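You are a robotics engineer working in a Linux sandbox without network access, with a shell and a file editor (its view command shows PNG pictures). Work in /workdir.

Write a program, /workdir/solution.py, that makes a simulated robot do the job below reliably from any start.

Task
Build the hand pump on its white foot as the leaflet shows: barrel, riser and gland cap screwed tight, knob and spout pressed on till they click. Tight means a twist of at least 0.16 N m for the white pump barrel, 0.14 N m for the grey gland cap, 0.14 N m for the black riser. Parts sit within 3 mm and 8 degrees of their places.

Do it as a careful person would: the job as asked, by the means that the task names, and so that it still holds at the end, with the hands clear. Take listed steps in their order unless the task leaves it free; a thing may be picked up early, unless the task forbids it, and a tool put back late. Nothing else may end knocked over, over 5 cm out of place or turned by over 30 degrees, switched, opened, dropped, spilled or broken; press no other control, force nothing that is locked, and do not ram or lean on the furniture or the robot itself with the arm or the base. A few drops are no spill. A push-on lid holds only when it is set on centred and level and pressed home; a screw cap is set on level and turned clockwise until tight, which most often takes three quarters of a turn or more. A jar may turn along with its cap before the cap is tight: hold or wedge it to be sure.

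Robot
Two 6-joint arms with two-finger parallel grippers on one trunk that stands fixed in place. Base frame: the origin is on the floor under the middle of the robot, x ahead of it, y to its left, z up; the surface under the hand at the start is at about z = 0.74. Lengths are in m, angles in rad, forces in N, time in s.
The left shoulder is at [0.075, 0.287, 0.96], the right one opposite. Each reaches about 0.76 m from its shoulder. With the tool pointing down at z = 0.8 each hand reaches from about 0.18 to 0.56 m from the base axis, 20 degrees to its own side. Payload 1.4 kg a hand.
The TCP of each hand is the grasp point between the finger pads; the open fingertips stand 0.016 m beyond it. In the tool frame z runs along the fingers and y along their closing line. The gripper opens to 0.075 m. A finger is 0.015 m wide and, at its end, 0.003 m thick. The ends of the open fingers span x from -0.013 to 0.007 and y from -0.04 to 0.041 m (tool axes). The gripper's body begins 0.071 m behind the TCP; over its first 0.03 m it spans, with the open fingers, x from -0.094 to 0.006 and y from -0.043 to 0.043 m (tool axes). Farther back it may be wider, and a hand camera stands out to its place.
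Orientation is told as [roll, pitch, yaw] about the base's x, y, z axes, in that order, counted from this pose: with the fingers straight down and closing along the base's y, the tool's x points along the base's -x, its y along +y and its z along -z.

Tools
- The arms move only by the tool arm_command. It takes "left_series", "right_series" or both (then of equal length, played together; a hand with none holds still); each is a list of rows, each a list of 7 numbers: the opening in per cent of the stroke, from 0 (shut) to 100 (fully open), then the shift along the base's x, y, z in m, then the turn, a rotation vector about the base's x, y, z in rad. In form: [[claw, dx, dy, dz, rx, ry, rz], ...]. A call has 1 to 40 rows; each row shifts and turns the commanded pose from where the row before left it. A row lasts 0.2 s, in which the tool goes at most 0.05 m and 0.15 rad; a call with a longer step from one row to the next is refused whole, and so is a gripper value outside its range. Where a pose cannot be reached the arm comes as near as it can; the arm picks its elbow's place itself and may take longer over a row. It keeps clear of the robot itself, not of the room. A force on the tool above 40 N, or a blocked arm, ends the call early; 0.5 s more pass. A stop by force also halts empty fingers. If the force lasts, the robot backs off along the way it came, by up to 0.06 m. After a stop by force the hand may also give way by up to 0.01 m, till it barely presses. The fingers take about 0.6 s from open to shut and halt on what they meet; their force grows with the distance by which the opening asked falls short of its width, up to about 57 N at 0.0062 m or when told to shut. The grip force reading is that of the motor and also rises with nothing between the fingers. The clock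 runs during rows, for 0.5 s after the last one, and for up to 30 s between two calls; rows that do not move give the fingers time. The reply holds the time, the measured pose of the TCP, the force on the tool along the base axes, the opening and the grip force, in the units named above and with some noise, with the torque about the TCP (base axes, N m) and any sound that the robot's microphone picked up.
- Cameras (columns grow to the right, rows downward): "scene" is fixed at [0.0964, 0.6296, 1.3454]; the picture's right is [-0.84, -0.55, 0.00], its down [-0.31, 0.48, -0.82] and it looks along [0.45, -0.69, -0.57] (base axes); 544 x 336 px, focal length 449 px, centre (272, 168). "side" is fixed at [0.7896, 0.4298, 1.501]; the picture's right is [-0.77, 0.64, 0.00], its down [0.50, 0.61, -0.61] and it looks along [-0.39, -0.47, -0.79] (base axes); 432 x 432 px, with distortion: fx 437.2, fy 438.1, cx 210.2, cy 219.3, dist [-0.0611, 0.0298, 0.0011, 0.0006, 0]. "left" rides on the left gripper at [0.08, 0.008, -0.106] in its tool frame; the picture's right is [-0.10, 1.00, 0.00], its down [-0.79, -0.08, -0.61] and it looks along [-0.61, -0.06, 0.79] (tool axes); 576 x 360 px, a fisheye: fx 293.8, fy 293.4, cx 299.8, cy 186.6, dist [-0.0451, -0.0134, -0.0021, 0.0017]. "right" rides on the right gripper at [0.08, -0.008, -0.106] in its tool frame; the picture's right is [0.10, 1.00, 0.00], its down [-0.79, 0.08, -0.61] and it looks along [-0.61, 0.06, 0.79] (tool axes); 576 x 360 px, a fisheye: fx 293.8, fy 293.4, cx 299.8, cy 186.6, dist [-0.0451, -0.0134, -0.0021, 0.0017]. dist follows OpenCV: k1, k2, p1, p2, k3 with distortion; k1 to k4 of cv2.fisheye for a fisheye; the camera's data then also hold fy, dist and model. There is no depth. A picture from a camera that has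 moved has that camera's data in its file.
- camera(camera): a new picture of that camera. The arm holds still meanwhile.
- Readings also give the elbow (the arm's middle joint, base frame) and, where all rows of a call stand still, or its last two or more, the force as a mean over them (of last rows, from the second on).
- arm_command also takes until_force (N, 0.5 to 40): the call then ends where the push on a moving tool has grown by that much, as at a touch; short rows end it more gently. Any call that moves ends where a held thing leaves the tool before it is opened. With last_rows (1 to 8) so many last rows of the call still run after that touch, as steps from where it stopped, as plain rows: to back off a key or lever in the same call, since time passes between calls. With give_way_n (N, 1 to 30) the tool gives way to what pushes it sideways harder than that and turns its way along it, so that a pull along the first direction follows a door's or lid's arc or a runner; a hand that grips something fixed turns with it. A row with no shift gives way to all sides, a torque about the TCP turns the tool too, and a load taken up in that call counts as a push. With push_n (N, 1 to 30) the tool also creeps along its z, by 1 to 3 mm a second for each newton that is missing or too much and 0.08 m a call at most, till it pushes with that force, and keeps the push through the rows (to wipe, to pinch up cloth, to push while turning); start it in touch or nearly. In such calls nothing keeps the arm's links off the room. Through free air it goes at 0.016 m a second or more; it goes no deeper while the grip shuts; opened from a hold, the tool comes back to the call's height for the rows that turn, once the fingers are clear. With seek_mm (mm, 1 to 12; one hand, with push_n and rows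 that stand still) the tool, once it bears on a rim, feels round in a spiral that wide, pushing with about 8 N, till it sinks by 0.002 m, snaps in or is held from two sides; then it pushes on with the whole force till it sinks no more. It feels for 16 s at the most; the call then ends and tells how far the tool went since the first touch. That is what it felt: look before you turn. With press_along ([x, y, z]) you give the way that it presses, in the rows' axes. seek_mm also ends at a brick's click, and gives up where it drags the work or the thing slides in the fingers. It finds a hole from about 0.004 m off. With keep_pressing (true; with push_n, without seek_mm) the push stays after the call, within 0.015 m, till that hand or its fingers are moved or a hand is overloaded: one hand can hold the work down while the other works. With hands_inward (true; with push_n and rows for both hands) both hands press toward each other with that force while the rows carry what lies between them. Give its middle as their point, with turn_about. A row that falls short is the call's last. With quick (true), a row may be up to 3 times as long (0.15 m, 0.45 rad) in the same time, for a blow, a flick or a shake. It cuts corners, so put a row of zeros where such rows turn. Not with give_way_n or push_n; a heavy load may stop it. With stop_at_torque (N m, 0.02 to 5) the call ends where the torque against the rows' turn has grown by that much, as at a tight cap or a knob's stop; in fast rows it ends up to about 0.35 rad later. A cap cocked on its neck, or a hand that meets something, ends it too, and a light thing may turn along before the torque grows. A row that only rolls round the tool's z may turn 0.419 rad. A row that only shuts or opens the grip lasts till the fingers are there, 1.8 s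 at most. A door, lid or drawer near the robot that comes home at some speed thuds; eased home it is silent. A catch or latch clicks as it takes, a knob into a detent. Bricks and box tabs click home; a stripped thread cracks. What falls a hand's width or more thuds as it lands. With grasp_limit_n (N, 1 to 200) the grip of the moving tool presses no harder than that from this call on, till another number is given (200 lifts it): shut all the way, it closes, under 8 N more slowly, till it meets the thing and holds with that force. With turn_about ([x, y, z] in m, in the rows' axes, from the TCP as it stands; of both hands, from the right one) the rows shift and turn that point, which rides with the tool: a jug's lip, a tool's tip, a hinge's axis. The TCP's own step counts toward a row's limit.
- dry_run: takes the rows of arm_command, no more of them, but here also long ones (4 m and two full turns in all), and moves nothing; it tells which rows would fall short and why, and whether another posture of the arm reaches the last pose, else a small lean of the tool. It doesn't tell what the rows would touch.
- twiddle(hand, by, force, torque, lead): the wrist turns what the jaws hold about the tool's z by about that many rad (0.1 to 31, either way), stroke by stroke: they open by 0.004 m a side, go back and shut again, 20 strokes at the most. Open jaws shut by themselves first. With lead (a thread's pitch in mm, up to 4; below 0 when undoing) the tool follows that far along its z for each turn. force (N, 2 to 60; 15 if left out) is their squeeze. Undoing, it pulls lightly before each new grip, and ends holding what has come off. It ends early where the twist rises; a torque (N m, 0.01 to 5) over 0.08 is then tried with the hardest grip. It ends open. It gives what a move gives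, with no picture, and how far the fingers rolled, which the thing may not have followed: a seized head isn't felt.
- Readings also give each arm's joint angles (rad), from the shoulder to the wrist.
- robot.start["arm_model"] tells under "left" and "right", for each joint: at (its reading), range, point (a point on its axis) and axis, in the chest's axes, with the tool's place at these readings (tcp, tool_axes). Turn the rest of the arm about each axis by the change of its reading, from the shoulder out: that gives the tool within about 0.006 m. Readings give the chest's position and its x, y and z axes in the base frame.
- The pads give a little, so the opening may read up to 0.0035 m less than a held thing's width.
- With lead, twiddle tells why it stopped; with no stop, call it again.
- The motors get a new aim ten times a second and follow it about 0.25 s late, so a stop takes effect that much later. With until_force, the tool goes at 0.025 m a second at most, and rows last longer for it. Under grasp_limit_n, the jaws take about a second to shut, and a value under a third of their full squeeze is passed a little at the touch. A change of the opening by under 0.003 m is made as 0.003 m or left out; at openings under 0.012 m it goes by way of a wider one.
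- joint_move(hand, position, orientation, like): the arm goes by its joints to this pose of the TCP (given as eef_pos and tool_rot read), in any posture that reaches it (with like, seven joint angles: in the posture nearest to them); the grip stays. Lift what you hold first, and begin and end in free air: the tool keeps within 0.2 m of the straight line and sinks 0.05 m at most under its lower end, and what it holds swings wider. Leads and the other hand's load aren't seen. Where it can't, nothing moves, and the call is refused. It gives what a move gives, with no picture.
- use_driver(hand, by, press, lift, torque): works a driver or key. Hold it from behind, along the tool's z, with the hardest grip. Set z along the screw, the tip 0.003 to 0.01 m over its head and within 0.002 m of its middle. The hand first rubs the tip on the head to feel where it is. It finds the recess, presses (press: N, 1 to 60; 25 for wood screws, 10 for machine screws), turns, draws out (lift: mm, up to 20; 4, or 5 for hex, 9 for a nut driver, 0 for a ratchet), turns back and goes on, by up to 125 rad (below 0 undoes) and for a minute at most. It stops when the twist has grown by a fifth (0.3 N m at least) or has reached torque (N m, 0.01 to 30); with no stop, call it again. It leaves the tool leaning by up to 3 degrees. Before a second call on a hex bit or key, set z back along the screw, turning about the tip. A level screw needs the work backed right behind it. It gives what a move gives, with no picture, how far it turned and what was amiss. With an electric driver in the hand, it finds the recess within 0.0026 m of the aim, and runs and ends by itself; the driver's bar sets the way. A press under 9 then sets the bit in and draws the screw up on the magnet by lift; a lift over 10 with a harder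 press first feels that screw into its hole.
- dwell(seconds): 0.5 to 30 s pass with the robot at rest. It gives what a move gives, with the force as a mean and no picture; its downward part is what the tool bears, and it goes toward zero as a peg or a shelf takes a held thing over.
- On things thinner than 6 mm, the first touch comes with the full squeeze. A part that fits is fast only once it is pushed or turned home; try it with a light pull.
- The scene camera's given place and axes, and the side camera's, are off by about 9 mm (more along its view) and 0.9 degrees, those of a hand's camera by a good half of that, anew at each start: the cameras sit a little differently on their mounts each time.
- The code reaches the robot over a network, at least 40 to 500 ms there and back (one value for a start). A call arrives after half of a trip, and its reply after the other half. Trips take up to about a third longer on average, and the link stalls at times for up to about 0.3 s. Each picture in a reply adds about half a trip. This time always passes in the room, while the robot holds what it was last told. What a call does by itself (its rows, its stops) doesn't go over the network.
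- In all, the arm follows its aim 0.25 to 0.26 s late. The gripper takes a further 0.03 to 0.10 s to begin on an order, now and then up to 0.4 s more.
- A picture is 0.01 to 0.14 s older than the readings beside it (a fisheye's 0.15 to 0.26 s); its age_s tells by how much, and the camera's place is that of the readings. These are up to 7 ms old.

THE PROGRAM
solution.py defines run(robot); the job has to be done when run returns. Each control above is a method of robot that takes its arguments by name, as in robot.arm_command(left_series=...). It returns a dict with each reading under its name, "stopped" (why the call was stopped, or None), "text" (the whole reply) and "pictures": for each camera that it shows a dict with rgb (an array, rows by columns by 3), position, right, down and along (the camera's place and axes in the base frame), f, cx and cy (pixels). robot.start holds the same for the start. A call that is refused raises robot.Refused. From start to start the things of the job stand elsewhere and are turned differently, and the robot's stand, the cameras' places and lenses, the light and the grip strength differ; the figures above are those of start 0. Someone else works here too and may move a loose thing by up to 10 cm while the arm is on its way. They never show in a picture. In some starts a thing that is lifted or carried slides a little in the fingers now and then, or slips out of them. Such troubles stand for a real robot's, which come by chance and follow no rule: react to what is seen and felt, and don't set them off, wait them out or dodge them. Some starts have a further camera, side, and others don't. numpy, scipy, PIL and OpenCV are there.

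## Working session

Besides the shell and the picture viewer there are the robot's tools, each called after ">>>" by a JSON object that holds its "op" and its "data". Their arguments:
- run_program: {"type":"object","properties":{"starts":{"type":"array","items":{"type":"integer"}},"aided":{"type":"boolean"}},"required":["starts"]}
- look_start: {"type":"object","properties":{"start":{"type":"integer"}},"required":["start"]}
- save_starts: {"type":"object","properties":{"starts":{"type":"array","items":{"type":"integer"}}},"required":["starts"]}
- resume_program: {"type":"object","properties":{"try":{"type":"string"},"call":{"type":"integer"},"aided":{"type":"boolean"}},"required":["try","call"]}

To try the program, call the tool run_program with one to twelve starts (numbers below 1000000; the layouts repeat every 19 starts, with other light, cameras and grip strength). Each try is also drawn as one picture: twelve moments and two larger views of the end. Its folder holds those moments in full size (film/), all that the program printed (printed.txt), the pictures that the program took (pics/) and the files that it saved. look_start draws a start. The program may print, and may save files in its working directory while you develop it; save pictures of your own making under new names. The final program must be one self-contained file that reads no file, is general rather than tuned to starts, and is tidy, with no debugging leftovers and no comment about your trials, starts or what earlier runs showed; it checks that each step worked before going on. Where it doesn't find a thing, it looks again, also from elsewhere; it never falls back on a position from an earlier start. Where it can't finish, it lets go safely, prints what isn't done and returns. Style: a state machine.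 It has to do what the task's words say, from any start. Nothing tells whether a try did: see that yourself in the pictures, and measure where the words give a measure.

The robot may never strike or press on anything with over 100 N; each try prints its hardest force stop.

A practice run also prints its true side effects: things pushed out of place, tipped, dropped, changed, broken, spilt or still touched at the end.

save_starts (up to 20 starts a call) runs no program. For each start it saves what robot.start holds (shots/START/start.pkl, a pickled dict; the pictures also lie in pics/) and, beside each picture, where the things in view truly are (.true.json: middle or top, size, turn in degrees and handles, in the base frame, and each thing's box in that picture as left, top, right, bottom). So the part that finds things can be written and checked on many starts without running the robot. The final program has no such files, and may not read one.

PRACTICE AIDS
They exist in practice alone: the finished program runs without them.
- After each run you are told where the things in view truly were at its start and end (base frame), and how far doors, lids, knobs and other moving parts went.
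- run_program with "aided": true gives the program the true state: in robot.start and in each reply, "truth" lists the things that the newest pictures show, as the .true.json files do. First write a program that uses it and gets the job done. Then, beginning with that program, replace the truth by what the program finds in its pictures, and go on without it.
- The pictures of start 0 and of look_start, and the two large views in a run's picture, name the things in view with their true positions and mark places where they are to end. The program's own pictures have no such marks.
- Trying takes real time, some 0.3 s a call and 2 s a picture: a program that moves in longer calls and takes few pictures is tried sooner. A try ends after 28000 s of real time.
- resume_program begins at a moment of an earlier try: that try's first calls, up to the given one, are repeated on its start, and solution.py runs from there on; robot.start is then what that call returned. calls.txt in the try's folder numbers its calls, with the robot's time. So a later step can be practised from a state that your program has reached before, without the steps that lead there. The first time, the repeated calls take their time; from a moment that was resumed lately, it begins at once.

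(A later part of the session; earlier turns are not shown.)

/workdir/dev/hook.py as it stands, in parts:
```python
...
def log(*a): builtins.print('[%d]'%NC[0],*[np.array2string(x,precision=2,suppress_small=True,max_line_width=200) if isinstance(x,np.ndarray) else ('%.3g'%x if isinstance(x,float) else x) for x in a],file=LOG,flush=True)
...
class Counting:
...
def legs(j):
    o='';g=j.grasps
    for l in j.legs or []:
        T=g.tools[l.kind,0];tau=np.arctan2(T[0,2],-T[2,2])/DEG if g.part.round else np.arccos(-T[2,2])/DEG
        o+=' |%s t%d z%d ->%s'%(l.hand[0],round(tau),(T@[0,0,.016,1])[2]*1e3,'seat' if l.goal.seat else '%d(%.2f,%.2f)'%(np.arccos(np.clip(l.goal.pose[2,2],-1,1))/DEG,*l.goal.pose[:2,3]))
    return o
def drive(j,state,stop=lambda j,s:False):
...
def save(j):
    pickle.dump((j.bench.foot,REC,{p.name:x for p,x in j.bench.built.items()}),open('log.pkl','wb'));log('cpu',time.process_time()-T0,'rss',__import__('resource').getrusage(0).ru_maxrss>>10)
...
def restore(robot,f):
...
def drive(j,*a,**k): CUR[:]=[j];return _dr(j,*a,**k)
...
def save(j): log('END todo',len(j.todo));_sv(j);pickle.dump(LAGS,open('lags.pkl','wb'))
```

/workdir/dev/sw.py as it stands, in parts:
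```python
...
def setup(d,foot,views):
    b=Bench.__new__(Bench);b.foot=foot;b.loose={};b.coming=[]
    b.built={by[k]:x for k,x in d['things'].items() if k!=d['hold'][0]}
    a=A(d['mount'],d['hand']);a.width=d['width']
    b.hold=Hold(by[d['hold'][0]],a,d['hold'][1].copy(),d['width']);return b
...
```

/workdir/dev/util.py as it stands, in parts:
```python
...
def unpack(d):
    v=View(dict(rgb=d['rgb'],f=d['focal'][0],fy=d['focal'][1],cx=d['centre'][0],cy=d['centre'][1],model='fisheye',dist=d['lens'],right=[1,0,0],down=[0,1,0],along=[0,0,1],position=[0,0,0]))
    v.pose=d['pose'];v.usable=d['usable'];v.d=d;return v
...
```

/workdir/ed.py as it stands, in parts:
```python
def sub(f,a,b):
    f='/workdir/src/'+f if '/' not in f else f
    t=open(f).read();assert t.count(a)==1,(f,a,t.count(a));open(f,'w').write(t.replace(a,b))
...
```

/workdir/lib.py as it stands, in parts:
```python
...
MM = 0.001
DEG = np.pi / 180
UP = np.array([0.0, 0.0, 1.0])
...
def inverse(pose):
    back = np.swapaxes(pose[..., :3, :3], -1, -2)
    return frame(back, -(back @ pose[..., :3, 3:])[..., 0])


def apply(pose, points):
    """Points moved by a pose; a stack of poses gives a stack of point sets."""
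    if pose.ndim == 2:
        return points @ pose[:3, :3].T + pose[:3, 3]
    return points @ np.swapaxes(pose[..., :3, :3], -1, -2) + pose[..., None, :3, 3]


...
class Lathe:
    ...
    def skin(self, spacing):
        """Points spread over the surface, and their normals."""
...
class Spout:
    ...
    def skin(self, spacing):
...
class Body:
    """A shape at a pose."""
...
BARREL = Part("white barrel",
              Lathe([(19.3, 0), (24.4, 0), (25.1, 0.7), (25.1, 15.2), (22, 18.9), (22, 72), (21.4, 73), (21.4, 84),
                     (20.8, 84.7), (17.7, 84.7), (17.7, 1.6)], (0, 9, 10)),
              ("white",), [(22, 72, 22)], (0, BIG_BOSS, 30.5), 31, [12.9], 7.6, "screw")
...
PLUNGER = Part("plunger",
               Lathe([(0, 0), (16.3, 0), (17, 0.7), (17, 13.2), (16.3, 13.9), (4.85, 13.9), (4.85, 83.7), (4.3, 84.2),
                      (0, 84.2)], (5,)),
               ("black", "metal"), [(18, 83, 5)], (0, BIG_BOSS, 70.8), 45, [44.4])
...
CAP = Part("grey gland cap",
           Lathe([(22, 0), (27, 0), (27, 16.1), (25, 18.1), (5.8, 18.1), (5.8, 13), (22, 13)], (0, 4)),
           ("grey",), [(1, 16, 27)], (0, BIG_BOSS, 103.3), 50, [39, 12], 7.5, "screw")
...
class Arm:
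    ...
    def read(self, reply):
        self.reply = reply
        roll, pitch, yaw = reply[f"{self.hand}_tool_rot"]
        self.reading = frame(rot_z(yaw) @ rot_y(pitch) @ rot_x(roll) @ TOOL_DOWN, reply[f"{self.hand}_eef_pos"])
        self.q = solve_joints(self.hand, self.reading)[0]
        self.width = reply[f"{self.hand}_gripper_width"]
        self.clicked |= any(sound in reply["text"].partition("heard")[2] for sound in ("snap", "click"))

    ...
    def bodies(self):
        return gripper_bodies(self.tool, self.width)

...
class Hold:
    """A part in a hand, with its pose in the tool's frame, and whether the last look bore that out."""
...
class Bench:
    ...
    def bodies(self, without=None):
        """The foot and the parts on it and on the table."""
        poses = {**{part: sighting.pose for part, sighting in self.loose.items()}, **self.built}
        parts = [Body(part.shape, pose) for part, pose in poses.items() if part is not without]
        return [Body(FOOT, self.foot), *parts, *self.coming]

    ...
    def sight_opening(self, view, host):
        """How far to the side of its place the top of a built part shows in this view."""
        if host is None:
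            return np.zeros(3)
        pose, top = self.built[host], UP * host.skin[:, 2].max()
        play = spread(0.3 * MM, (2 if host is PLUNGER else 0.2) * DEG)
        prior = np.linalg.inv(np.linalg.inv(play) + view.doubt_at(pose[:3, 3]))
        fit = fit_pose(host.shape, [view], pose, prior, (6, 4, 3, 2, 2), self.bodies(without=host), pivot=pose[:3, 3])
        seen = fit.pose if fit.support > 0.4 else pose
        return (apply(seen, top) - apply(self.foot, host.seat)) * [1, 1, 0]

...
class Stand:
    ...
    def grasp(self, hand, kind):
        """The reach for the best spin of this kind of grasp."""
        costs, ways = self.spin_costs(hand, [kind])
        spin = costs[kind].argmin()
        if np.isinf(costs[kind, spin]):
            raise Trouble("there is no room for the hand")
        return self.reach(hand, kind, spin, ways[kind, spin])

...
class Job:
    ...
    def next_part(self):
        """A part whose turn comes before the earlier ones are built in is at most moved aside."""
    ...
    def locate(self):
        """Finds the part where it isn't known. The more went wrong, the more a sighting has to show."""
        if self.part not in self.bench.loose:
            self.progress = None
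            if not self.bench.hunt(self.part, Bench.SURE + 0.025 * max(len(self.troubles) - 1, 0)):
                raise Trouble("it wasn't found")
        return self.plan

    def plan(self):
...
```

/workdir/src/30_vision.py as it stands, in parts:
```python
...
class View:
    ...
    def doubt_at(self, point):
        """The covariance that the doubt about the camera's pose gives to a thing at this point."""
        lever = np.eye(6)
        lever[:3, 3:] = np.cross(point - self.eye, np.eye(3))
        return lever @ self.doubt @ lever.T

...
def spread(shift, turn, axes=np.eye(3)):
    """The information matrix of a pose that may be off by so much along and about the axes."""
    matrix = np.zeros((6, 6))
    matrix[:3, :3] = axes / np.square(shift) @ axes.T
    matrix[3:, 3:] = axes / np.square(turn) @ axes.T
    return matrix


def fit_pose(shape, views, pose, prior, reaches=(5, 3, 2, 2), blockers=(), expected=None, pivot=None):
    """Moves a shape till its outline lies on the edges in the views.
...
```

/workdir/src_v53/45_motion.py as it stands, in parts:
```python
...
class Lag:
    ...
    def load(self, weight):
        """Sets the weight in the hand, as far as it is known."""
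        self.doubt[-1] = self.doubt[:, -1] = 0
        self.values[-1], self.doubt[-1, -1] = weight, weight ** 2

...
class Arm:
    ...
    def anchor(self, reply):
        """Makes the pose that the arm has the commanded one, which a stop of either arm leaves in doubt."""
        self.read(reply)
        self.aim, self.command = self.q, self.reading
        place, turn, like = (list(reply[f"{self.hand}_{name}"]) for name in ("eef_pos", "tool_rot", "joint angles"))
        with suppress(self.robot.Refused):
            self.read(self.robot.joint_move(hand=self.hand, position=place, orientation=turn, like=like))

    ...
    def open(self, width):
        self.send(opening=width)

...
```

```bash
cd /workdir && sed -n 45,200p src/45_motion.py; ls runs/056_start230/*.ck; grep CK runs/056_start230/log.txt | tr '\n' ' '
```

```text
        poses = self.tool(q, trailing, self.values + 1e-5 * np.eye(31, 30, -1)[:, None]) @ self.mount
        return poses[0], 1e5 * difference(poses[1:], poses[0]).transpose(1, 2, 0)

    def expect(self, q, trailing):
        """The camera's pose at these readings and its covariance."""
        poses, slopes = self.camera(q[None], trailing[None])
        return poses[0], slopes[0] @ self.doubt @ slopes[0].T + self.SCATTER

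    def learn(self, q, trailing, camera, covariance):
        self.sights.append((q, trailing, camera, np.linalg.inv(covariance + self.SCATTER)))
        q, trailing, seen, weights = (np.array(x) for x in zip(*self.sights))
        for first_round in (True, False, False):
            poses, slopes = self.camera(q, trailing)
            miss = difference(seen, poses)
            trust = 1 / (1 + np.einsum("ni,nij,nj->n", miss, weights, miss) / 20)
            if first_round:
                trust[-1] = 1
            weighted = slopes.transpose(0, 2, 1) @ weights * trust[:, None, None]
            self.doubt = np.linalg.inv((weighted @ slopes).sum(axis=0) + np.diag(self.SPREAD ** -2))
            self.values += self.doubt @ (np.einsum("nij,nj->i", weighted, miss)
                                         - (self.values - self.USUAL) / self.SPREAD ** 2)


class Lag:
    """Friction makes each joint trail its aim, the more so under load. This Kalman filter learns by
    how much. Its values: each joint's friction, how that grows under gravity, the offset of the
    commanded pose, the weight and the two moments that make the hand sag, and the weight it holds."""
    USUAL = np.array([7.5, 8, 10.5, 13.5, 12, 13, 0, 1.7, 1.3, 6, 4, 0, 0, 0, 0, 0, 0, 0, 300, 0, 0, 0]) / 1000
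    SPREAD = np.array([2, 2, 2, 2, 2, 2, 0, 0.4, 0.3, 2, 1, 0, 1, 1, 1, 3, 3, 3, 400, 30, 30, 0]) / 1000
    SCATTER = np.diag(np.array([0.0013, 0.003, 0.004, 0.004, 0.0025, 0.0025]) ** 2)
    DRIFT = np.diag(np.concatenate([np.zeros(12), np.repeat([0.1 * MM, 0.0004], 3), np.zeros(4)]) ** 2)

    def __init__(self, hand):
        self.hand, self.values, self.doubt = hand, self.USUAL.copy(), np.diag(self.SPREAD ** 2)

    def terms(self, q, ways):
        slopes, axes = jacobian(self.hand, q), arm_chain(self.hand, q)[0][:3, :3]
        offsets = np.linalg.solve(slopes.T @ slopes + 1e-4 * np.eye(6), slopes.T)
        weights = np.array([[*UP, 0, 0, 0], [0, 0, 0, *np.cross(axes[:, 0], UP)], [0, 0, 0, *np.cross(axes[:, 2], UP)],
                            [*UP, 0, 0, 0]])
        return np.hstack([np.diag(ways), np.diag(ways * abs(gravity_torques(self.hand, q))),
                          offsets[:, :3], offsets[:, 3:] @ axes, (weights @ slopes / STIFFNESS).T])

    def load(self, weight):
        """Sets the weight in the hand, as far as it is known."""
        self.doubt[-1] = self.doubt[:, -1] = 0
        self.values[-1], self.doubt[-1, -1] = weight, weight ** 2

    def lead(self, q, ways):
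        """How far the aim has to be ahead for the joints to move in these ways at q."""
        return self.terms(q, ways) @ self.values

    def learn(self, q, ways, lead):
        self.doubt = self.doubt + self.DRIFT
        terms = self.terms(q, ways)
        miss, expected = lead - terms @ self.values, terms @ self.doubt @ terms.T + self.SCATTER
        surprise = max(1.0, miss @ np.linalg.solve(expected, miss) / 15)
        gain = self.doubt @ terms.T @ np.linalg.inv(expected + (surprise ** 2 - 1) * self.SCATTER)
        self.values = self.values + gain @ miss
        self.doubt = self.doubt - gain @ terms @ self.doubt


class Arm:
    """One arm with its gripper and camera. Its joints are springs, so it presses by aiming past."""
    STROKE = 0.075
    RUN_UP = np.array([0.009, 0.014, 0.016, 0.02, 0.02, 0.02])
    GRAIN = np.repeat([0.1 * MM, 0.01 * DEG], 3)  # the robot rounds its rows to this

    def __init__(self, robot, hand):
        self.robot, self.hand, self.model, self.lag = robot, hand, ArmModel(hand), Lag(hand)
        self.other, self.ways = None, np.ones(6)
        self.opening, self.clicked = self.STROKE, False
        self.read(robot.start)
        self.aim, self.command = self.q, self.reading

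    def read(self, reply):
        self.reply = reply
        roll, pitch, yaw = reply[f"{self.hand}_tool_rot"]
        self.reading = frame(rot_z(yaw) @ rot_y(pitch) @ rot_x(roll) @ TOOL_DOWN, reply[f"{self.hand}_eef_pos"])
        self.q = solve_joints(self.hand, self.reading)[0]
        self.width = reply[f"{self.hand}_gripper_width"]
        self.clicked |= any(sound in reply["text"].partition("heard")[2] for sound in ("snap", "click"))

    @property
    def trailing(self):
        return np.tanh((self.q - self.aim) / 0.003)

    @property
    def tool(self):
        return self.model.tool(self.q, self.trailing)

    def bodies(self):
        return gripper_bodies(self.tool, self.width)

    def parking(self):
        """The joint angles at which the arm waits, high up and off to its side."""
        return self.model.joints(tilted_tool((0.32, 0.37 * SIDE[self.hand], 1.03), 0, 12 * DEG))[0]

    def detours(self, q):
        """These joint angles, and others near them with the hand swung up, raised or drawn back."""
        tool, swing = self.model.tool(q), np.outer([0.1, 0.22, 0.35, 0.5, 0.7], [0, -1, 0, 0.7, 0, 0])
        moved, margins = self.model.joints(shifted(tool, np.array([0.06 * UP, 0.14 * UP, -0.06 * tool[:3, 2]])))
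        return [q, *np.clip(q + swing, JOINT_LOW + 0.05, JOINT_HIGH - 0.05), *moved[margins > 0.05]]

    def links(self, q):
        """Points along the wrist and the forearm."""
        points = arm_chain(self.hand, q)[1]
        shares = np.array([[0, 0, 1], [0, 1, 0], [0.25, 0.75, 0], [0.5, 0.5, 0], [0.75, 0.25, 0], [1, 0, 0]])
        return apply(twist(self.model.values[:6]), shares @ points[..., 2:5, :])

    def send(self, aims=(), opening=None, hold=2, **options):
        """Plays one row to each of the aims, or more where they lie far apart, then rows that
        stand still. Returns whether all of them ran."""
        if opening is not None:
            self.opening = min(opening, self.STROKE)
        path = [self.aim]
        for aim in aims:
            count = int(abs(aim - path[-1]).max() / 0.14) + 1
            while True:
                piece = np.linspace(path[-1], aim, count + 1)
                poses = arm_chain(self.hand, piece)[0]
                steps = difference(poses[1:], poses[:-1])
                if norm(steps[:, :3]).max() < 0.04 and norm(steps[:, 3:]).max() < 0.13:
                    break
                count += 1
            path += list(piece[1:])
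        rows = []
        for pose in arm_chain(self.hand, np.array(path[1:] + path[-1:] * hold))[0]:
            step = np.rint(difference(pose, self.command) / self.GRAIN) * self.GRAIN
            self.command = nudged(self.command, step)
            rows.append([100 * self.opening / self.STROKE, *step.tolist()])
        for first in range(0, len(rows), 40):
            self.read(self.robot.arm_command(**{f"{self.hand}_series": rows[first:first + 40]}, **options))
            if self.reply["stopped"] or "out of reach" in self.reply["text"]:
                for arm in (self, self.other) if self.reply["stopped"] else (self,):
                    arm.anchor(self.reply)
                return False
        self.aim = path[-1]
        return True

    def anchor(self, reply):
        """Makes the pose that the arm has the commanded one, which a stop of either arm leaves in doubt."""
        self.read(reply)
        self.aim, self.command = self.q, self.reading
        place, turn, like = (list(reply[f"{self.hand}_{name}"]) for name in ("eef_pos", "tool_rot", "joint angles"))
        with suppress(self.robot.Refused):
            self.read(self.robot.joint_move(hand=self.hand, position=place, orientation=turn, like=like))

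    def follow(self, path, wrench=None, free=True, **options):
        """Takes the joints along a path, aiming ahead by their lag and by what it takes to bear on
        the work with a wrench: a force and a torque about the TCP. A joint turns round only for a
        move that counts. Moves through free air teach the lag."""
        aims, furthest = [], self.q
        for q in path:
            self.ways = np.where((q - furthest) * self.ways < -0.002, -self.ways, self.ways)
            furthest = np.where((q - furthest) * self.ways > 0, q, furthest)
runs/056_start230/0.ck
runs/056_start230/1.ck
runs/056_start230/2.ck
runs/056_start230/3a.ck
runs/056_start230/3b.ck
runs/056_start230/3c.ck
runs/056_start230/3d.ck
runs/056_start230/3e.ck
runs/056_start230/3f.ck
[60] CK 0 [81] CK 1 [106] CK 2 [129] CK 3a [129] CK 3b [129] CK 3c [129] CK 3d [129] CK 3e [129] CK 3f 
```

```bash
cd /workdir && cat > solution.py <<'EOF'
import sys;sys.path.insert(0,'/workdir/dev')
from hook import *
def run(robot):
    r=Counting(robot);j=restore(r,'/workdir/runs/056_start230/3f.ck');b=j.bench
    d=[d for d in pickle.load(open('/workdir/runs/056_start230/log.pkl','rb'))[1] if d['n']==139][0]
    for a in b.arms.values(): a.anchor(robot.start)
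    j.next_part();log('part',j.part.name);j.locate();j.plan();leg=j.legs[0];j.taken=j.start.grasp(leg.hand,leg.kind)
    arm=j.arm=b.arms['left'];arm.opening=0;b.hold=Hold(BARREL,arm,d['hold'][1],d['width']);del b.loose[BARREL];b.handled.add(BARREL);arm.lag.load(.25)
    log('width',arm.width)
    drive(j,j.carry,lambda j,s:len(j.troubles)>5 or len(j.todo)<6);save(j)
EOF
grep -n -A12 "def grip" src/45_motion.py
```

```text
258:    def grip(self, force):
259-        self.send(opening=0.0, grasp_limit_n=force)
260-
261-    def open(self, width):
262-        self.send(opening=width)
263-
264-    def picture(self):
265-        return View(self.robot.camera(camera=self.hand)["pictures"][self.hand])
266-
267-    def find_mount(self):
268-        """Learns how the camera sits, from the outline of the open fingers in a few pictures."""
269-        views = [self.picture() for _ in range(2)]
270-        given = inverse(self.reading) @ views[0].pose
```

>>> {"op": "resume_program", "data": {"try": "055_start230", "call": 153}}

```text
start 230: the program ran to its end; ended at 854 s after 182 calls; force stops 0; side effects: none; picture: runs/057_start230/film.png
truly, at the start (base frame, m): green strainer middle [0.589, 0.021, 0.751], turned 178.0 degrees; red inlet valve middle [0.538, -0.233, 0.751], turned 53.0 degrees; yellow outlet valve middle [0.297, -0.117, 0.751], turned 31.0 degrees; pump plunger middle [0.687, -0.165, 0.782], turned 155.0 degrees; white pump barrel middle [0.384, -0.055, 0.764], turned -128.0 degrees; black riser middle [0.394, -0.253, 0.757], turned -149.0 degrees; grey gland cap middle [0.527, 0.049, 0.749], turned -46.0 degrees; blue pump knob middle [0.659, 0.086, 0.753], turned 115.0 degrees; swivel spout middle [0.427, -0.345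, 0.748], turned 101.0 degrees; round charger middle [0.187, -0.428, 0.757], turned -135.0 degrees; black dust cap middle [0.134, -0.368, 0.75], turned -135.0 degrees; battery voltmeter middle [0.24, -0.481, 0.754], turned -135.0 degrees; leaflet middle [0.626, -0.448, 0.873], turned -129.0 degrees
truly, at the end (base frame, m): green strainer middle [0.502, -0.121, 0.781], turned 161.0 degrees; red inlet valve middle [0.502, -0.121, 0.79], turned 80.0 degrees; yellow outlet valve middle [0.441, -0.181, 0.782], turned -2.0 degrees; pump plunger middle [0.687, -0.165, 0.782], turned 155.0 degrees; white pump barrel middle [0.502, -0.12, 0.813], turned -139.0 degrees; black riser middle [0.394, -0.253, 0.757], turned -149.0 degrees; grey gland cap middle [0.527, 0.049, 0.749], turned -46.0 degrees; blue pump knob middle [0.659, 0.086, 0.753], turned 115.0 degrees; swivel spout middle [0.427, -0.345, 0.748], turned 101.0 degrees; leaflet middle [0.626, -0.448, 0.873], turned -129.0 degrees
```

```bash
cd /workdir && cp final_v4.py solution.py; head -40 runs/057_start230/log.txt | cut -c1-170
```

```text
[131] part white barrel
[131] width 0.0412
[131] SET_IN barrel  |l t69 z55 ->seat
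[133]   hold 0.3 [-0.2 -0.3 -0.1 -0.2  0.5  0.9] foot [False] DOUBT
[136]   hold 0.654 [-51.2  -2.1  26.5   2.8 -93.8  -1.3] foot [False, True] DOUBT
[136] SET_DOWN barrel  |l t-24 z76 ->0(0.32,-0.12) |l t40 z35 ->seat
[139]   hold 0.697 [-0.1  0.   0.2  0.2  0.3  0.1] foot [True] 
[145]   straight [-2.1 -0.6 -2.1]
[145] APPROACH barrel  |l t40 z35 ->seat
[149]   settle [-1.  -0.4  0.8] 
[153]   grip 38 42.6 35.7
[154]   straight [-0.4  1.3 -3.1]
[155]   hold 0.822 [10.4 -0.  12.  -1.5  1.7 -1.5] foot [True] DOUBT
[155]   hold 0.822 [10.4 -0.  12.  -1.5  1.7 -1.5] foot [True] DOUBT
[155] SET_IN barrel  |l t-2 z53 ->seat
[157]   hold 0.79 [ 0.1 -0.2 -0.2 -4.1  0.1 -4.2] foot [True] 
[157] SET_IN barrel  |l t-8 z53 ->seat
[159]   hold 0.802 [ 0.5  0.  -0.5  0.7 -0.1  0.3] foot [True] 
[159]   lowest 8.1
[161]   settle [-0.1 -0.8  0.1] [ 0.6 -0.7 48. ] [0.  0.2]
[163]   push 4 [ 4.3 -1.2 43.5] [-0.7  0.1] [-2.4  2.2  3.5]
[163]   in [ 4.3 -1.2 43.5] [-0.7  0.1]
[164]   settle [ 0.1 -0.   0.8] [ 0.2 -0.  48.7] [ 0.1 -0. ]
[165]   in [ 0.6  0.1 39.3] [-0. -0.]
[167]   push 4 [ 0.4 -0.1 38.7] [ 0.1 -0. ] [-1.4  2.4  4.9]
[170] VERIFY barrel 
[171]   built 0.77 251 [-0.2  0.2 39.4] [-0.2 -0.2] yaw 105
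[173]   built 0.76 470 [-0.2  0.2 39.2] [-0.2  0.1] yaw 106
[173] SCREW barrel 
[178]   settle [0.2 0.3 0. ] 
[179]   stroke right tilt 10 arc -105 w 44 op 67 z 85
[186]    tw 0 2 4 4 1 5 2
[195]    tw 3 5 7 6 8 9 6
[206]    tw 4 5 8 5 3 6 2
[217]    tw 5 4 4 8 7 8 7
[228]    tw 2 6 10 4 11 7 2
[239]    tw 5 9 9 11 6 10 6
[250]    tw 9 8 6 4 8 4 6
[261]    tw 7 4 8 8 10 7 8
[272]    tw 8 7 5 10 9 9 3
```

```bash
cd /workdir && cat > dev/cp.py <<'EOF'
from sw import *
import re
rows=[]
for f in sorted(glob.glob('/workdir/runs/05[0-3]_*/log.pkl')+glob.glob('/workdir/runs/049_*/log.pkl')):
    L=open(f[:-3]+'txt').read().split('\n');st=None;seg=[]
    for l in L:
        m=re.match(r'\[(\d+)\] +(\S+) *(.*)',l)
        if not m: continue
        if m[2].isupper() and m[2] not in('STOP','SOUND'): st=(m[2],m[3].split()[:1])
        if st==('SET_IN',['cap']): seg.append((int(m[1]),m[2],m[3]))
    op=[i for i,s in enumerate(seg) if s[1]=='opening']
    if len(op)<2: continue
    i,k=op[-2:];n=seg[i][0];ins=[s for s in seg[i:k] if s[1]=='in'];pos=np.array(ins[-1][2].split(']')[0].strip('[').split(),float)
    foot,REC,built=pickle.load(open(f,'rb'))
    d=[d for d in REC if d['n']<=n and d['hold'] and d['width']<.06 and d['hold'][0].endswith('cap')][-1]
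    b=setup(d,foot,None);v=unpack(d);v.doubt=d['doubt'];v.blockers=[Body(CAP.shape,v.pose@inverse(d['mount'])@d['hold'][1])]
    out=[]
    for play in (2,1,.5,.2):
        pose, top = b.built[PLUNGER], UP * PLUNGER.skin[:, 2].max()
        prior = np.linalg.inv(np.linalg.inv(spread(.3*MM,play*DEG)) + v.doubt_at(pose[:3, 3]))
        fit = fit_pose(PLUNGER.shape, [v], pose, prior, (6, 4, 3, 2, 2), b.bodies(without=PLUNGER), pivot=pose[:3, 3])
        seen = fit.pose if fit.support > 0.4 else pose
        out.append(foot[:2,:2].T@(apply(seen, top) - apply(foot, PLUNGER.seat))[:2]*1e3)
    out.append(foot[:2,:2].T@b.sight_opening(v,BARREL)[:2]*1e3);out.append(np.zeros(2))
    rows.append(np.array(out)-pos[:2]);print(f.split('/')[-2],d['hand'][0],len(ins),pos[:2],'|',np.array(out)[:-1].round(1).tolist(),'%.2f'%fit.support)
rows=np.array(rows);print(np.sqrt((rows**2).sum(-1).mean(0)),rows.mean(0))
EOF
cd dev && python cp.py | cut -c1-200
```

```text
049_start185 l 2 [-11.8   5.9] | [[-1.4, 1.8], [-0.0, 1.1], [0.4, 0.8], [0.4, 0.7], [-0.1, 0.6]] 0.66
049_start186 l 3 [ 2.  -0.6] | [[-0.9, 0.6], [-0.3, 0.4], [0.2, 0.3], [0.3, 0.2], [0.3, 0.3]] 0.65
049_start187 l 5 [0.9 0.3] | [[-3.5, 2.8], [-1.4, 1.4], [-0.5, 0.9], [-0.3, 0.7], [-0.2, 0.8]] 0.64
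049_start188 l 1 [ 0.6 -0.1] | [[-2.0, 1.8], [-0.9, 1.1], [-0.4, 0.8], [-0.2, 0.6], [-0.2, 0.3]] 0.64
049_start189 l 5 [ 1.5 -0.9] | [[-1.8, 2.7], [-0.2, 1.6], [0.3, 1.2], [0.4, 1.0], [0.2, 0.5]] 0.66
049_start204 l 5 [ 0.6 -0.3] | [[-2.2, 2.1], [-0.4, 1.0], [0.1, 0.6], [0.3, 0.5], [0.1, 0.4]] 0.65
050_start190 l 1 [-3.1  3.1] | [[-1.7, 4.8], [0.6, 3.4], [1.0, 2.7], [0.8, 1.9], [-0.3, 0.7]] 0.54
050_start191 l 1 [-3.5  1.1] | [[-2.7, 1.9], [-1.5, 1.5], [-0.9, 1.2], [-0.7, 1.2], [-0.4, 0.6]] 0.77
050_start192 r 1 [-0.7  0.8] | [[1.4, 0.4], [1.0, -0.2], [0.9, -0.2], [0.7, -0.2], [0.3, -1.0]] 0.63
050_start193 l 3 [-0.6 -1.2] | [[-2.6, 1.5], [-1.0, 0.5], [-0.3, 0.0], [-0.1, -0.1], [-0.3, 0.6]] 0.69
050_start194 r 1 [-0.7 -0.3] | [[-1.0, -1.5], [-0.5, -1.1], [-0.2, -0.9], [-0.1, -0.8], [-0.7, -0.8]] 0.76
050_start195 l 1 [-1.4  1. ] | [[-0.8, 0.5], [-0.5, 0.4], [-0.4, 0.3], [-0.3, 0.2], [-0.5, 0.7]] 0.79
051_start196 l 3 [-9.   4.6] | [[-3.2, 2.0], [-1.1, 1.1], [-0.4, 0.8], [-0.2, 0.6], [-0.0, 0.3]] 0.60
051_start197 r 1 [-0.7 -0.5] | [[-0.8, -1.3], [-0.4, -1.0], [-0.2, -0.8], [-0.1, -0.7], [-0.6, -1.5]] 0.65
051_start200 r 5 [-0.1  0.5] | [[-3.0, -2.7], [-1.1, -1.4], [-0.5, -0.9], [-0.3, -0.7], [0.1, -0.6]] 0.60
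051_start201 r 1 [-0.8 -2.2] | [[0.5, -1.4], [0.5, -1.4], [0.6, -1.3], [0.6, -1.1], [0.1, -0.4]] 0.65
051_start202 r 3 [ 1. -1.] | [[0.9, -1.4], [0.7, -0.5], [0.7, -0.2], [0.6, -0.2], [0.8, -0.6]] 0.48
051_start210 l 1 [-1.7  1.7] | [[-2.2, 1.2], [-1.4, 0.9], [-0.9, 0.7], [-0.7, 0.7], [-1.3, 0.5]] 0.67
052_start203 r 1 [-1.7 -0.6] | [[-0.9, -1.4], [-0.4, -1.1], [-0.1, -0.9], [-0.0, -0.7], [-0.7, -0.6]] 0.68
052_start205 l 3 [-4.5  2.3] | [[-2.7, 2.3], [-0.0, 1.2], [0.3, 0.8], [0.2, 0.7], [0.5, 0.2]] 0.64
052_start206 l 5 [ 1.7 -0.1] | [[-2.1, 2.8], [-0.3, 1.7], [0.2, 1.2], [0.2, 0.9], [-0.2, 0.7]] 0.62
052_start207 l 1 [-0.   0.2] | [[-0.9, 0.9], [-0.7, 0.8], [-0.6, 0.7], [-0.4, 0.6], [-0.5, 0.8]] 0.67
052_start217 r 1 [-2.  -3.2] | [[-0.9, -3.2], [-0.5, -1.8], [-0.3, -1.0], [-0.3, -0.7], [-0.7, -1.3]] 0.65
052_start218 l 1 [0.7 0.4] | [[-0.7, 0.8], [0.2, 0.5], [0.5, 0.3], [0.5, 0.2], [-0.3, 0.3]] 0.71
053_start208 l 3 [1.  0.2] | [[-2.7, 1.9], [-0.6, 1.0], [0.1, 0.7], [0.3, 0.5], [0.1, 0.4]] 0.77
053_start211 r 1 [-0.2 -1.8] | [[-0.6, -2.1], [-0.4, -0.6], [-0.4, -0.2], [-0.4, -0.1], [-0.1, -1.1]] 0.68
053_start213 r 1 [-0.4  0.6] | [[-0.4, -0.4], [-0.2, -0.3], [-0.1, -0.2], [-0.1, -0.2], [-0.7, -0.2]] 0.68
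053_start215 l 1 [-1.3 -0.2] | [[-2.1, 0.5], [-0.7, 0.1], [-0.2, -0.1], [-0.1, -0.0], [-0.4, 0.3]] 0.63
053_start223 l 2 [1.2 1.1] | [[-0.4, 1.7], [0.4, 1.1], [0.8, 0.8], [0.9, 0.7], [0.1, 0.6]] 0.70
053_start226 l 3 [-0.9 -0.2] | [[-2.2, 2.1], [-0.8, 1.1], [-0.4, 0.9], [-0.3, 0.8], [-0.3, 0.6]] 0.67
[3.4496 3.3856 3.4834 3.5001 3.4704 3.6307] [[-0.3302  0.3692]
 [ 0.7328  0.0599]
 [ 1.1071 -0.0523]
 [ 1.185  -0.1144]
 [ 0.9372 -0.2857]
 [ 1.13   -0.3533]]
```

```bash
cd /workdir/dev && sed -e "s/\['cap'\]/['knob']/; s/len(op)<2/len(op)<1/; s/i,k=op\[-2:\]/i,k=op[-1],len(seg)/; s/endswith('cap')/endswith('knob')/; s/Body(CAP.shape/Body(KNOB.shape/; s/sight_opening(v,BARREL)/sight_opening(v,CAP)/" cp.py > cp2.py && python cp2.py | cut -c1-200
```

```text
049_start185 l 1 [1.5 0.3] | [[0.8, 0.6], [0.7, 0.7], [0.6, 0.7], [0.6, 0.7], [0.9, -0.5]] 0.53
049_start186 l 1 [1.2 0.2] | [[0.4, 0.2], [0.4, 0.2], [0.3, 0.2], [0.3, 0.1], [1.0, 0.1]] 0.60
049_start187 l 1 [ 1.3 -0.1] | [[-0.7, 1.5], [-0.2, 1.1], [0.1, 0.9], [0.1, 0.8], [0.4, 0.9]] 0.61
049_start188 l 1 [ 1.4 -0.3] | [[0.1, 1.0], [0.2, 0.9], [0.3, 0.9], [0.3, 0.8], [0.8, 0.2]] 0.64
049_start189 l 1 [0.7 0. ] | [[0.3, 1.2], [0.4, 1.2], [0.4, 1.1], [0.4, 1.0], [1.0, -0.3]] 0.65
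049_start204 l 1 [ 1.1 -0.7] | [[0.7, 0.2], [0.7, 0.3], [0.6, 0.3], [0.5, 0.4], [1.0, 0.1]] 0.49
050_start190 l 1 [0.8 0.6] | [[0.6, 0.2], [0.5, 0.2], [0.4, 0.3], [0.4, 0.3], [0.5, 0.4]] 0.48
050_start191 l 1 [ 0.4 -1.4] | [[-0.3, -0.6], [-0.3, -0.6], [-0.3, -0.6], [-0.3, -0.5], [-0.4, -0.0]] 0.57
050_start192 l 1 [ 1.9 -0.1] | [[1.1, 0.2], [0.6, 0.2], [0.4, 0.2], [0.3, 0.2], [0.0, -0.5]] 0.78
050_start193 l 1 [0.2 0.2] | [[-0.1, 0.6], [-0.1, 0.5], [0.0, 0.5], [0.0, 0.4], [0.6, 0.1]] 0.68
050_start194 r 1 [0.  0.6] | [[-0.4, -0.9], [-0.1, -0.7], [0.0, -0.6], [0.1, -0.5], [-0.3, -0.2]] 0.70
050_start195 l 1 [-0.1 -0.9] | [[0.2, -0.3], [0.1, -0.2], [0.1, -0.1], [0.1, -0.1], [0.6, 0.2]] 0.73
051_start196 r 1 [-1.2  0.3] | [[-1.2, -0.0], [-1.1, 0.1], [-1.0, 0.2], [-0.9, 0.2], [-0.0, 0.0]] 0.68
051_start197 l 1 [-0.2  1. ] | [[0.3, 1.3], [0.4, 1.2], [0.4, 1.1], [0.4, 1.0], [0.1, 0.7]] 0.57
051_start200 r 3 [2.9 0.6] | [[1.4, -0.3], [1.3, -0.4], [1.1, -0.5], [1.0, -0.5], [1.3, -0.0]] 0.62
051_start201 l 1 [ 1.1 -0.6] | [[0.1, 0.1], [0.1, 0.1], [0.1, 0.1], [0.1, 0.1], [0.6, 0.5]] 0.54
051_start202 l 2 [ 1.7 -0.5] | [[0.2, -0.1], [0.2, -0.1], [0.1, -0.0], [0.1, -0.0], [0.8, 0.1]] 0.60
051_start210 l 1 [-0.2  0.2] | [[-0.9, 1.0], [-0.5, 0.8], [-0.3, 0.7], [-0.2, 0.6], [-0.2, 0.2]] 0.70
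052_start203 l 1 [ 0.6 -0.3] | [[0.3, 0.4], [0.3, 0.4], [0.3, 0.4], [0.3, 0.4], [0.1, 0.6]] 0.64
052_start205 l 1 [2.  0.2] | [[0.9, 0.8], [0.8, 0.8], [0.7, 0.8], [0.6, 0.8], [1.5, -0.1]] 0.61
052_start206 l 1 [-0.7  0.2] | [[-0.4, 0.3], [-0.2, 0.2], [-0.1, 0.1], [-0.1, 0.1], [0.1, 0.3]] 0.70
052_start207 l 1 [-1.7  2.7] | [[-1.7, 1.5], [-0.9, 1.0], [-0.4, 0.6], [-0.3, 0.5], [-0.1, 0.5]] 0.65
052_start217 l 1 [2.  1.1] | [[0.8, 0.2], [0.4, 0.3], [0.2, 0.3], [0.2, 0.3], [0.0, 0.6]] 0.72
052_start218 l 1 [ 0.6 -0.3] | [[0.9, 0.3], [0.8, 0.3], [0.7, 0.4], [0.6, 0.4], [0.6, -0.1]] 0.68
053_start208 l 1 [ 0.8 -0.6] | [[0.8, 0.6], [0.7, 0.6], [0.7, 0.6], [0.6, 0.6], [0.9, -0.1]] 0.61
053_start211 l 1 [1.5 0.6] | [[0.1, 0.9], [0.1, 0.9], [0.0, 0.9], [-0.0, 0.9], [0.2, 0.2]] 0.79
053_start213 r 1 [0.8 1.6] | [[-0.0, -0.4], [0.1, -0.3], [0.1, -0.2], [-0.1, -0.2], [-0.4, -0.3]] 0.52
053_start215 r 1 [0.6 0.6] | [[-0.3, -1.4], [0.0, -1.1], [0.2, -0.8], [0.3, -0.7], [1.0, -0.4]] 0.62
053_start223 l 1 [ 1.6 -0. ] | [[1.0, 0.5], [0.9, 0.5], [0.8, 0.5], [0.7, 0.5], [1.0, -0.3]] 0.69
053_start226 l 1 [0.5 0.6] | [[0.5, 0.6], [0.5, 0.6], [0.5, 0.6], [0.5, 0.5], [0.6, 0.2]] 0.63
[1.2519 1.2433 1.2664 1.2961 1.2048 1.477 ] [[-0.5815  0.1479]
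 [-0.5433  0.1357]
 [-0.5329  0.1251]
 [-0.5456  0.1092]
 [-0.2933 -0.0887]
 [-0.77   -0.1933]]
```

```bash
cd /workdir && cat > e.py <<'EOF'
from ed import *
sub('70_bench.py','(2 if host is PLUNGER else 0.2) * DEG','(0.6 if host is PLUNGER else 0.2) * DEG')
EOF
python e.py && python build.py && awk 'length>120' lib.py | wc -l && cp dev/whole.py solution.py
```

```text
0
```

>>> {"op": "run_program", "data": {"starts": [228,229,231,232,236,249]}}

```text
start 228: the program ran to its end; ended at 981 s after 352 calls; force stops 0; side effects: none; picture: runs/058_start228/film.png
truly, at the start (base frame, m): green strainer middle [0.4, 0.004, 0.751], turned -174.0 degrees; red inlet valve middle [0.641, -0.006, 0.751], turned 86.0 degrees; yellow outlet valve middle [0.353, -0.081, 0.751], turned 117.0 degrees; pump plunger middle [0.505, 0.302, 0.782], turned 104.0 degrees; white pump barrel middle [0.611, 0.179, 0.764], turned 178.0 degrees; black riser middle [0.603, 0.107, 0.757], turned 15.0 degrees; grey gland cap middle [0.37, 0.091, 0.749], turned 141.0 degrees; blue pump knob middle [0.383, 0.243, 0.753], turned 179.0 degrees; swivel spout middle [0.399, -0.29, 0.748], turned 17.0 degrees; black dust cap middle [0.405, -0.365, 0.75], turned -90.0 degrees; round charger middle [0.485, -0.37, 0.757], turned -90.0 degrees; red blade fuse middle [0.385, -0.447, 0.754], turned -90.0 degrees; battery voltmeter middle [0.56, -0.37, 0.754], turned -90.0 degrees; blue blade fuse middle [0.385, -0.495, 0.754], turned -90.0 degrees
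truly, at the end (base frame, m): green strainer middle [0.49, 0.069, 0.781], turned -167.0 degrees; red inlet valve middle [0.641, -0.006, 0.751], turned 86.0 degrees; yellow outlet valve middle [0.353, -0.081, 0.751], turned 117.0 degrees; pump plunger middle [0.505, 0.302, 0.782], turned 104.0 degrees; white pump barrel middle [0.611, 0.179, 0.764], turned 178.0 degrees; black riser middle [0.603, 0.107, 0.757], turned 15.0 degrees; grey gland cap middle [0.37, 0.091, 0.749], turned 141.0 degrees; blue pump knob middle [0.383, 0.243, 0.753], turned 179.0 degrees; swivel spout middle [0.399, -0.29, 0.748], turned 17.0 degrees; red blade fuse middle [0.385, -0.447, 0.754], turned -90.0 degrees; black dust cap middle [0.405, -0.365, 0.75], turned -90.0 degrees; blue blade fuse middle [0.385, -0.495, 0.754], turned -90.0 degrees; round charger middle [0.485, -0.37, 0.757], turned -90.0 degrees; orange blade fuse middle [0.385, -0.543, 0.754], turned -90.0 degrees; battery voltmeter middle [0.56, -0.37, 0.754], turned -90.0 degrees; switch panel fascia middle [0.52, -0.58, 0.782], turned -90.0 degrees

start 229: the program ran to its end; ended at 2219 s after 834 calls; force stops 0; side effects: none; picture: runs/058_start229/film.png
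truly, at the start (base frame, m): green strainer middle [0.468, 0.392, 0.751], turned -128.0 degrees; red inlet valve middle [0.42, -0.138, 0.751], turned 165.0 degrees; yellow outlet valve middle [0.438, 0.038, 0.751], turned 149.0 degrees; pump plunger middle [0.573, 0.293, 0.782], turned -99.0 degrees; white pump barrel middle [0.731, 0.104, 0.764], turned -118.0 degrees; black riser middle [0.603, -0.034, 0.757], turned -84.0 degrees; grey gland cap middle [0.472, 0.313, 0.749], turned -79.0 degrees; blue pump knob middle [0.471, 0.174, 0.753], turned -28.0 degrees; swivel spout middle [0.485, 0.121, 0.748], turned 32.0 degrees; black dust cap middle [0.505, -0.265, 0.75], turned -90.0 degrees
truly, at the end (base frame, m): green strainer middle [0.589, 0.17, 0.781], turned -154.0 degrees; red inlet valve middle [0.589, 0.17, 0.79], turned 52.0 degrees; yellow outlet valve middle [0.59, 0.085, 0.782], turned 164.0 degrees; pump plunger middle [0.591, 0.17, 0.853], turned -113.0 degrees; white pump barrel middle [0.59, 0.17, 0.813], turned 119.0 degrees; black riser middle [0.59, 0.085, 0.796], turned -179.0 degrees; grey gland cap middle [0.59, 0.17, 0.852], turned -94.0 degrees; blue pump knob middle [0.59, 0.17, 0.896], turned -28.0 degrees; swivel spout middle [0.569, 0.085, 0.854], turned -91.0 degrees; blue blade fuse middle [0.485, -0.395, 0.754], turned -90.0 degrees; red blade fuse middle [0.485, -0.347, 0.754], turned -90.0 degrees; orange blade fuse middle [0.485, -0.443, 0.754], turned -90.0 degrees; black dust cap middle [0.505, -0.265, 0.75], turned -90.0 degrees; round charger middle [0.585, -0.27, 0.757], turned -90.0 degrees; switch panel fascia middle [0.62, -0.48, 0.782], turned -90.0 degrees; battery voltmeter middle [0.66, -0.27, 0.754], turned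 -90.0 degrees

start 231: the program ran to its end; ended at 1718 s after 727 calls; force stops 0; side effects: none; picture: runs/058_start231/film.png
truly, at the start (base frame, m): green strainer middle [0.376, -0.068, 0.751], turned 143.0 degrees; red inlet valve middle [0.589, -0.036, 0.751], turned -145.0 degrees; yellow outlet valve middle [0.343, 0.118, 0.751], turned -17.0 degrees; pump plunger middle [0.424, 0.274, 0.782], turned -138.0 degrees; white pump barrel middle [0.523, 0.273, 0.764], turned -102.0 degrees; black riser middle [0.641, 0.043, 0.757], turned 151.0 degrees; grey gland cap middle [0.442, 0.174, 0.749], turned 51.0 degrees; blue pump knob middle [0.452, 0.334, 0.753], turned 0.0 degrees; swivel spout middle [0.522, -0.178, 0.748], turned 179.0 degrees; black dust cap middle [0.405, -0.365, 0.75], turned -90.0 degrees; round charger middle [0.485, -0.37, 0.757], turned -90.0 degrees
truly, at the end (base frame, m): green strainer middle [0.49, 0.07, 0.781], turned 171.0 degrees; red inlet valve middle [0.49, 0.07, 0.79], turned -131.0 degrees; yellow outlet valve middle [0.49, -0.014, 0.782], turned -49.0 degrees; pump plunger middle [0.49, 0.07, 0.853], turned -168.0 degrees; white pump barrel middle [0.49, 0.07, 0.813], turned 138.0 degrees; black riser middle [0.49, -0.015, 0.796], turned -167.0 degrees; grey gland cap middle [0.49, 0.07, 0.852], turned 19.0 degrees; blue pump knob middle [0.49, 0.07, 0.896], turned -31.0 degrees; swivel spout middle [0.469, -0.016, 0.854], turned -87.0 degrees; black dust cap middle [0.405, -0.365, 0.75], turned -90.0 degrees; red blade fuse middle [0.385, -0.447, 0.754], turned -90.0 degrees; blue blade fuse middle [0.385, -0.495, 0.754], turned -90.0 degrees; round charger middle [0.485, -0.37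, 0.757], turned -90.0 degrees; orange blade fuse middle [0.385, -0.543, 0.754], turned -90.0 degrees; battery voltmeter middle [0.56, -0.37, 0.754], turned -90.0 degrees; switch panel fascia middle [0.52, -0.58, 0.782], turned -90.0 degrees

start 232: the program ran to its end; ended at 620 s after 195 calls; force stops 0; side effects: none; picture: runs/058_start232/film.png
truly, at the start (base frame, m): green strainer middle [0.442, -0.293, 0.751], turned -146.0 degrees; red inlet valve middle [0.443, 0.001, 0.751], turned -95.0 degrees; yellow outlet valve middle [0.498, 0.075, 0.751], turned -94.0 degrees; pump plunger middle [0.565, 0.147, 0.782], turned 143.0 degrees; white pump barrel middle [0.745, 0.23, 0.764], turned 174.0 degrees; black riser middle [0.433, -0.195, 0.757], turned 48.0 degrees; grey gland cap middle [0.452, -0.058, 0.749], turned 177.0 degrees; blue pump knob middle [0.498, 0.158, 0.753], turned 85.0 degrees; swivel spout middle [0.508, -0.305, 0.748], turned -54.0 degrees; red blade fuse middle [0.485, -0.497, 0.754], turned -90.0 degrees; blue blade fuse middle [0.485, -0.545, 0.754], turned -90.0 degrees; orange blade fuse middle [0.485, -0.593, 0.754], turned -90.0 degrees; black dust cap middle [0.505, -0.415, 0.75], turned -90.0 degrees; round charger middle [0.585, -0.42, 0.757], turned -90.0 degrees; switch panel fascia middle [0.62, -0.63, 0.782], turned -90.0 degrees
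truly, at the end (base frame, m): green strainer middle [0.59, 0.02, 0.781], turned -121.0 degrees; red inlet valve middle [0.59, 0.021, 0.79], turned -113.0 degrees; yellow outlet valve middle [0.59, -0.065, 0.782], turned -95.0 degrees; pump plunger middle [0.565, 0.147, 0.782], turned 143.0 degrees; white pump barrel middle [0.799, 0.229, 0.764], turned -83.0 degrees; black riser middle [0.433, -0.195, 0.757], turned 48.0 degrees; grey gland cap middle [0.452, -0.058, 0.749], turned 177.0 degrees; blue pump knob middle [0.498, 0.158, 0.753], turned 85.0 degrees; swivel spout middle [0.508, -0.305, 0.748], turned -54.0 degrees; leaflet middle [0.895, -0.031, 0.873], turned -92.0 degrees; black dust cap middle [0.505, -0.415, 0.75], turned -90.0 degrees; red blade fuse middle [0.485, -0.497, 0.754], turned -90.0 degrees; blue blade fuse middle [0.485, -0.545, 0.754], turned -90.0 degrees; round charger middle [0.585, -0.42, 0.757], turned -90.0 degrees; orange blade fuse middle [0.485, -0.593, 0.754], turned -90.0 degrees; battery voltmeter middle [0.66, -0.42, 0.754], turned -90.0 degrees

start 236: the program ran to its end; ended at 1983 s after 797 calls; force stops 0; side effects: none; picture: runs/058_start236/film.png
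truly, at the start (base frame, m): green strainer middle [0.675, -0.072, 0.751], turned -156.0 degrees; red inlet valve middle [0.404, -0.047, 0.751], turned -62.0 degrees; yellow outlet valve middle [0.47, -0.305, 0.751], turned 154.0 degrees; pump plunger middle [0.342, -0.099, 0.782], turned 72.0 degrees; white pump barrel middle [0.561, -0.219, 0.764], turned -54.0 degrees; black riser middle [0.399, -0.293, 0.757], turned -45.0 degrees; grey gland cap middle [0.566, 0.104, 0.749], turned 116.0 degrees; blue pump knob middle [0.588, -0.048, 0.753], turned -118.0 degrees; swivel spout middle [0.377, -0.387, 0.748], turned -29.0 degrees; round charger middle [0.187, -0.428, 0.757], turned -135.0 degrees; black dust cap middle [0.134, -0.368, 0.75], turned -135.0 degrees; battery voltmeter middle [0.24, -0.481, 0.754], turned -135.0 degrees
truly, at the end (base frame, m): green strainer middle [0.501, -0.12, 0.781], turned -166.0 degrees; red inlet valve middle [0.501, -0.12, 0.79], turned -16.0 degrees; yellow outlet valve middle [0.443, -0.18, 0.782], turned 158.0 degrees; pump plunger middle [0.503, -0.12, 0.853], turned 85.0 degrees; white pump barrel middle [0.502, -0.12, 0.813], turned -163.0 degrees; black riser middle [0.442, -0.18, 0.796], turned -151.0 degrees; grey gland cap middle [0.502, -0.12, 0.852], turned 100.0 degrees; blue pump knob middle [0.503, -0.12, 0.896], turned -132.0 degrees; swivel spout middle [0.427, -0.165, 0.854], turned -137.0 degrees; battery voltmeter middle [0.24, -0.481, 0.754], turned -135.0 degrees; round charger middle [0.187, -0.428, 0.757], turned -135.0 degrees; black dust cap middle [0.134, -0.368, 0.75], turned -135.0 degrees; switch panel fascia middle [0.064, -0.601, 0.782], turned -135.0 degrees; leaflet middle [0.268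, -0.763, 0.873], turned -135.0 degrees; orange blade fuse middle [-0.006, -0.479, 0.754], turned -135.0 degrees

start 249: the program ran to its end; ended at 1908 s after 728 calls; force stops 0; side effects: none; picture: runs/058_start249/film.png
truly, at the start (base frame, m): green strainer middle [0.589, 0.021, 0.751], turned 178.0 degrees; red inlet valve middle [0.538, -0.233, 0.751], turned 53.0 degrees; yellow outlet valve middle [0.297, -0.117, 0.751], turned 31.0 degrees; pump plunger middle [0.687, -0.165, 0.782], turned 155.0 degrees; white pump barrel middle [0.384, -0.055, 0.764], turned -128.0 degrees; black riser middle [0.394, -0.253, 0.757], turned -149.0 degrees; grey gland cap middle [0.527, 0.049, 0.749], turned -46.0 degrees; blue pump knob middle [0.659, 0.086, 0.753], turned 115.0 degrees; swivel spout middle [0.427, -0.345, 0.748], turned 101.0 degrees; round charger middle [0.187, -0.428, 0.757], turned -135.0 degrees; black dust cap middle [0.134, -0.368, 0.75], turned -135.0 degrees; battery voltmeter middle [0.24, -0.481, 0.754], turned -135.0 degrees; red blade fuse middle [0.062, -0.412, 0.754], turned -135.0 degrees; leaflet middle [0.626, -0.448, 0.873], turned -129.0 degrees; blue blade fuse middle [0.028, -0.445, 0.754], turned -135.0 degrees
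truly, at the end (base frame, m): green strainer middle [0.501, -0.12, 0.781], turned 164.0 degrees; red inlet valve middle [0.502, -0.12, 0.79], turned 65.0 degrees; yellow outlet valve middle [0.442, -0.18, 0.782], turned 0.0 degrees; pump plunger middle [0.502, -0.121, 0.853], turned 166.0 degrees; white pump barrel middle [0.502, -0.12, 0.813], turned -148.0 degrees; black riser middle [0.442, -0.18, 0.796], turned -76.0 degrees; grey gland cap middle [0.502, -0.12, 0.852], turned -62.0 degrees; blue pump knob middle [0.502, -0.121, 0.896], turned 82.0 degrees; swivel spout middle [0.427, -0.165, 0.854], turned -137.0 degrees; battery voltmeter middle [0.24, -0.481, 0.754], turned -135.0 degrees; round charger middle [0.187, -0.428, 0.757], turned -135.0 degrees; leaflet middle [0.626, -0.448, 0.873], turned -129.0 degrees; black dust cap middle [0.134, -0.368, 0.75], turned -135.0 degrees; red blade fuse middle [0.062, -0.412, 0.754], turned -135.0 degrees; blue blade fuse middle [0.028, -0.445, 0.754], turned -135.0 degrees; leaflet middle [0.268, -0.763, 0.873], turned -135.0 degrees
```

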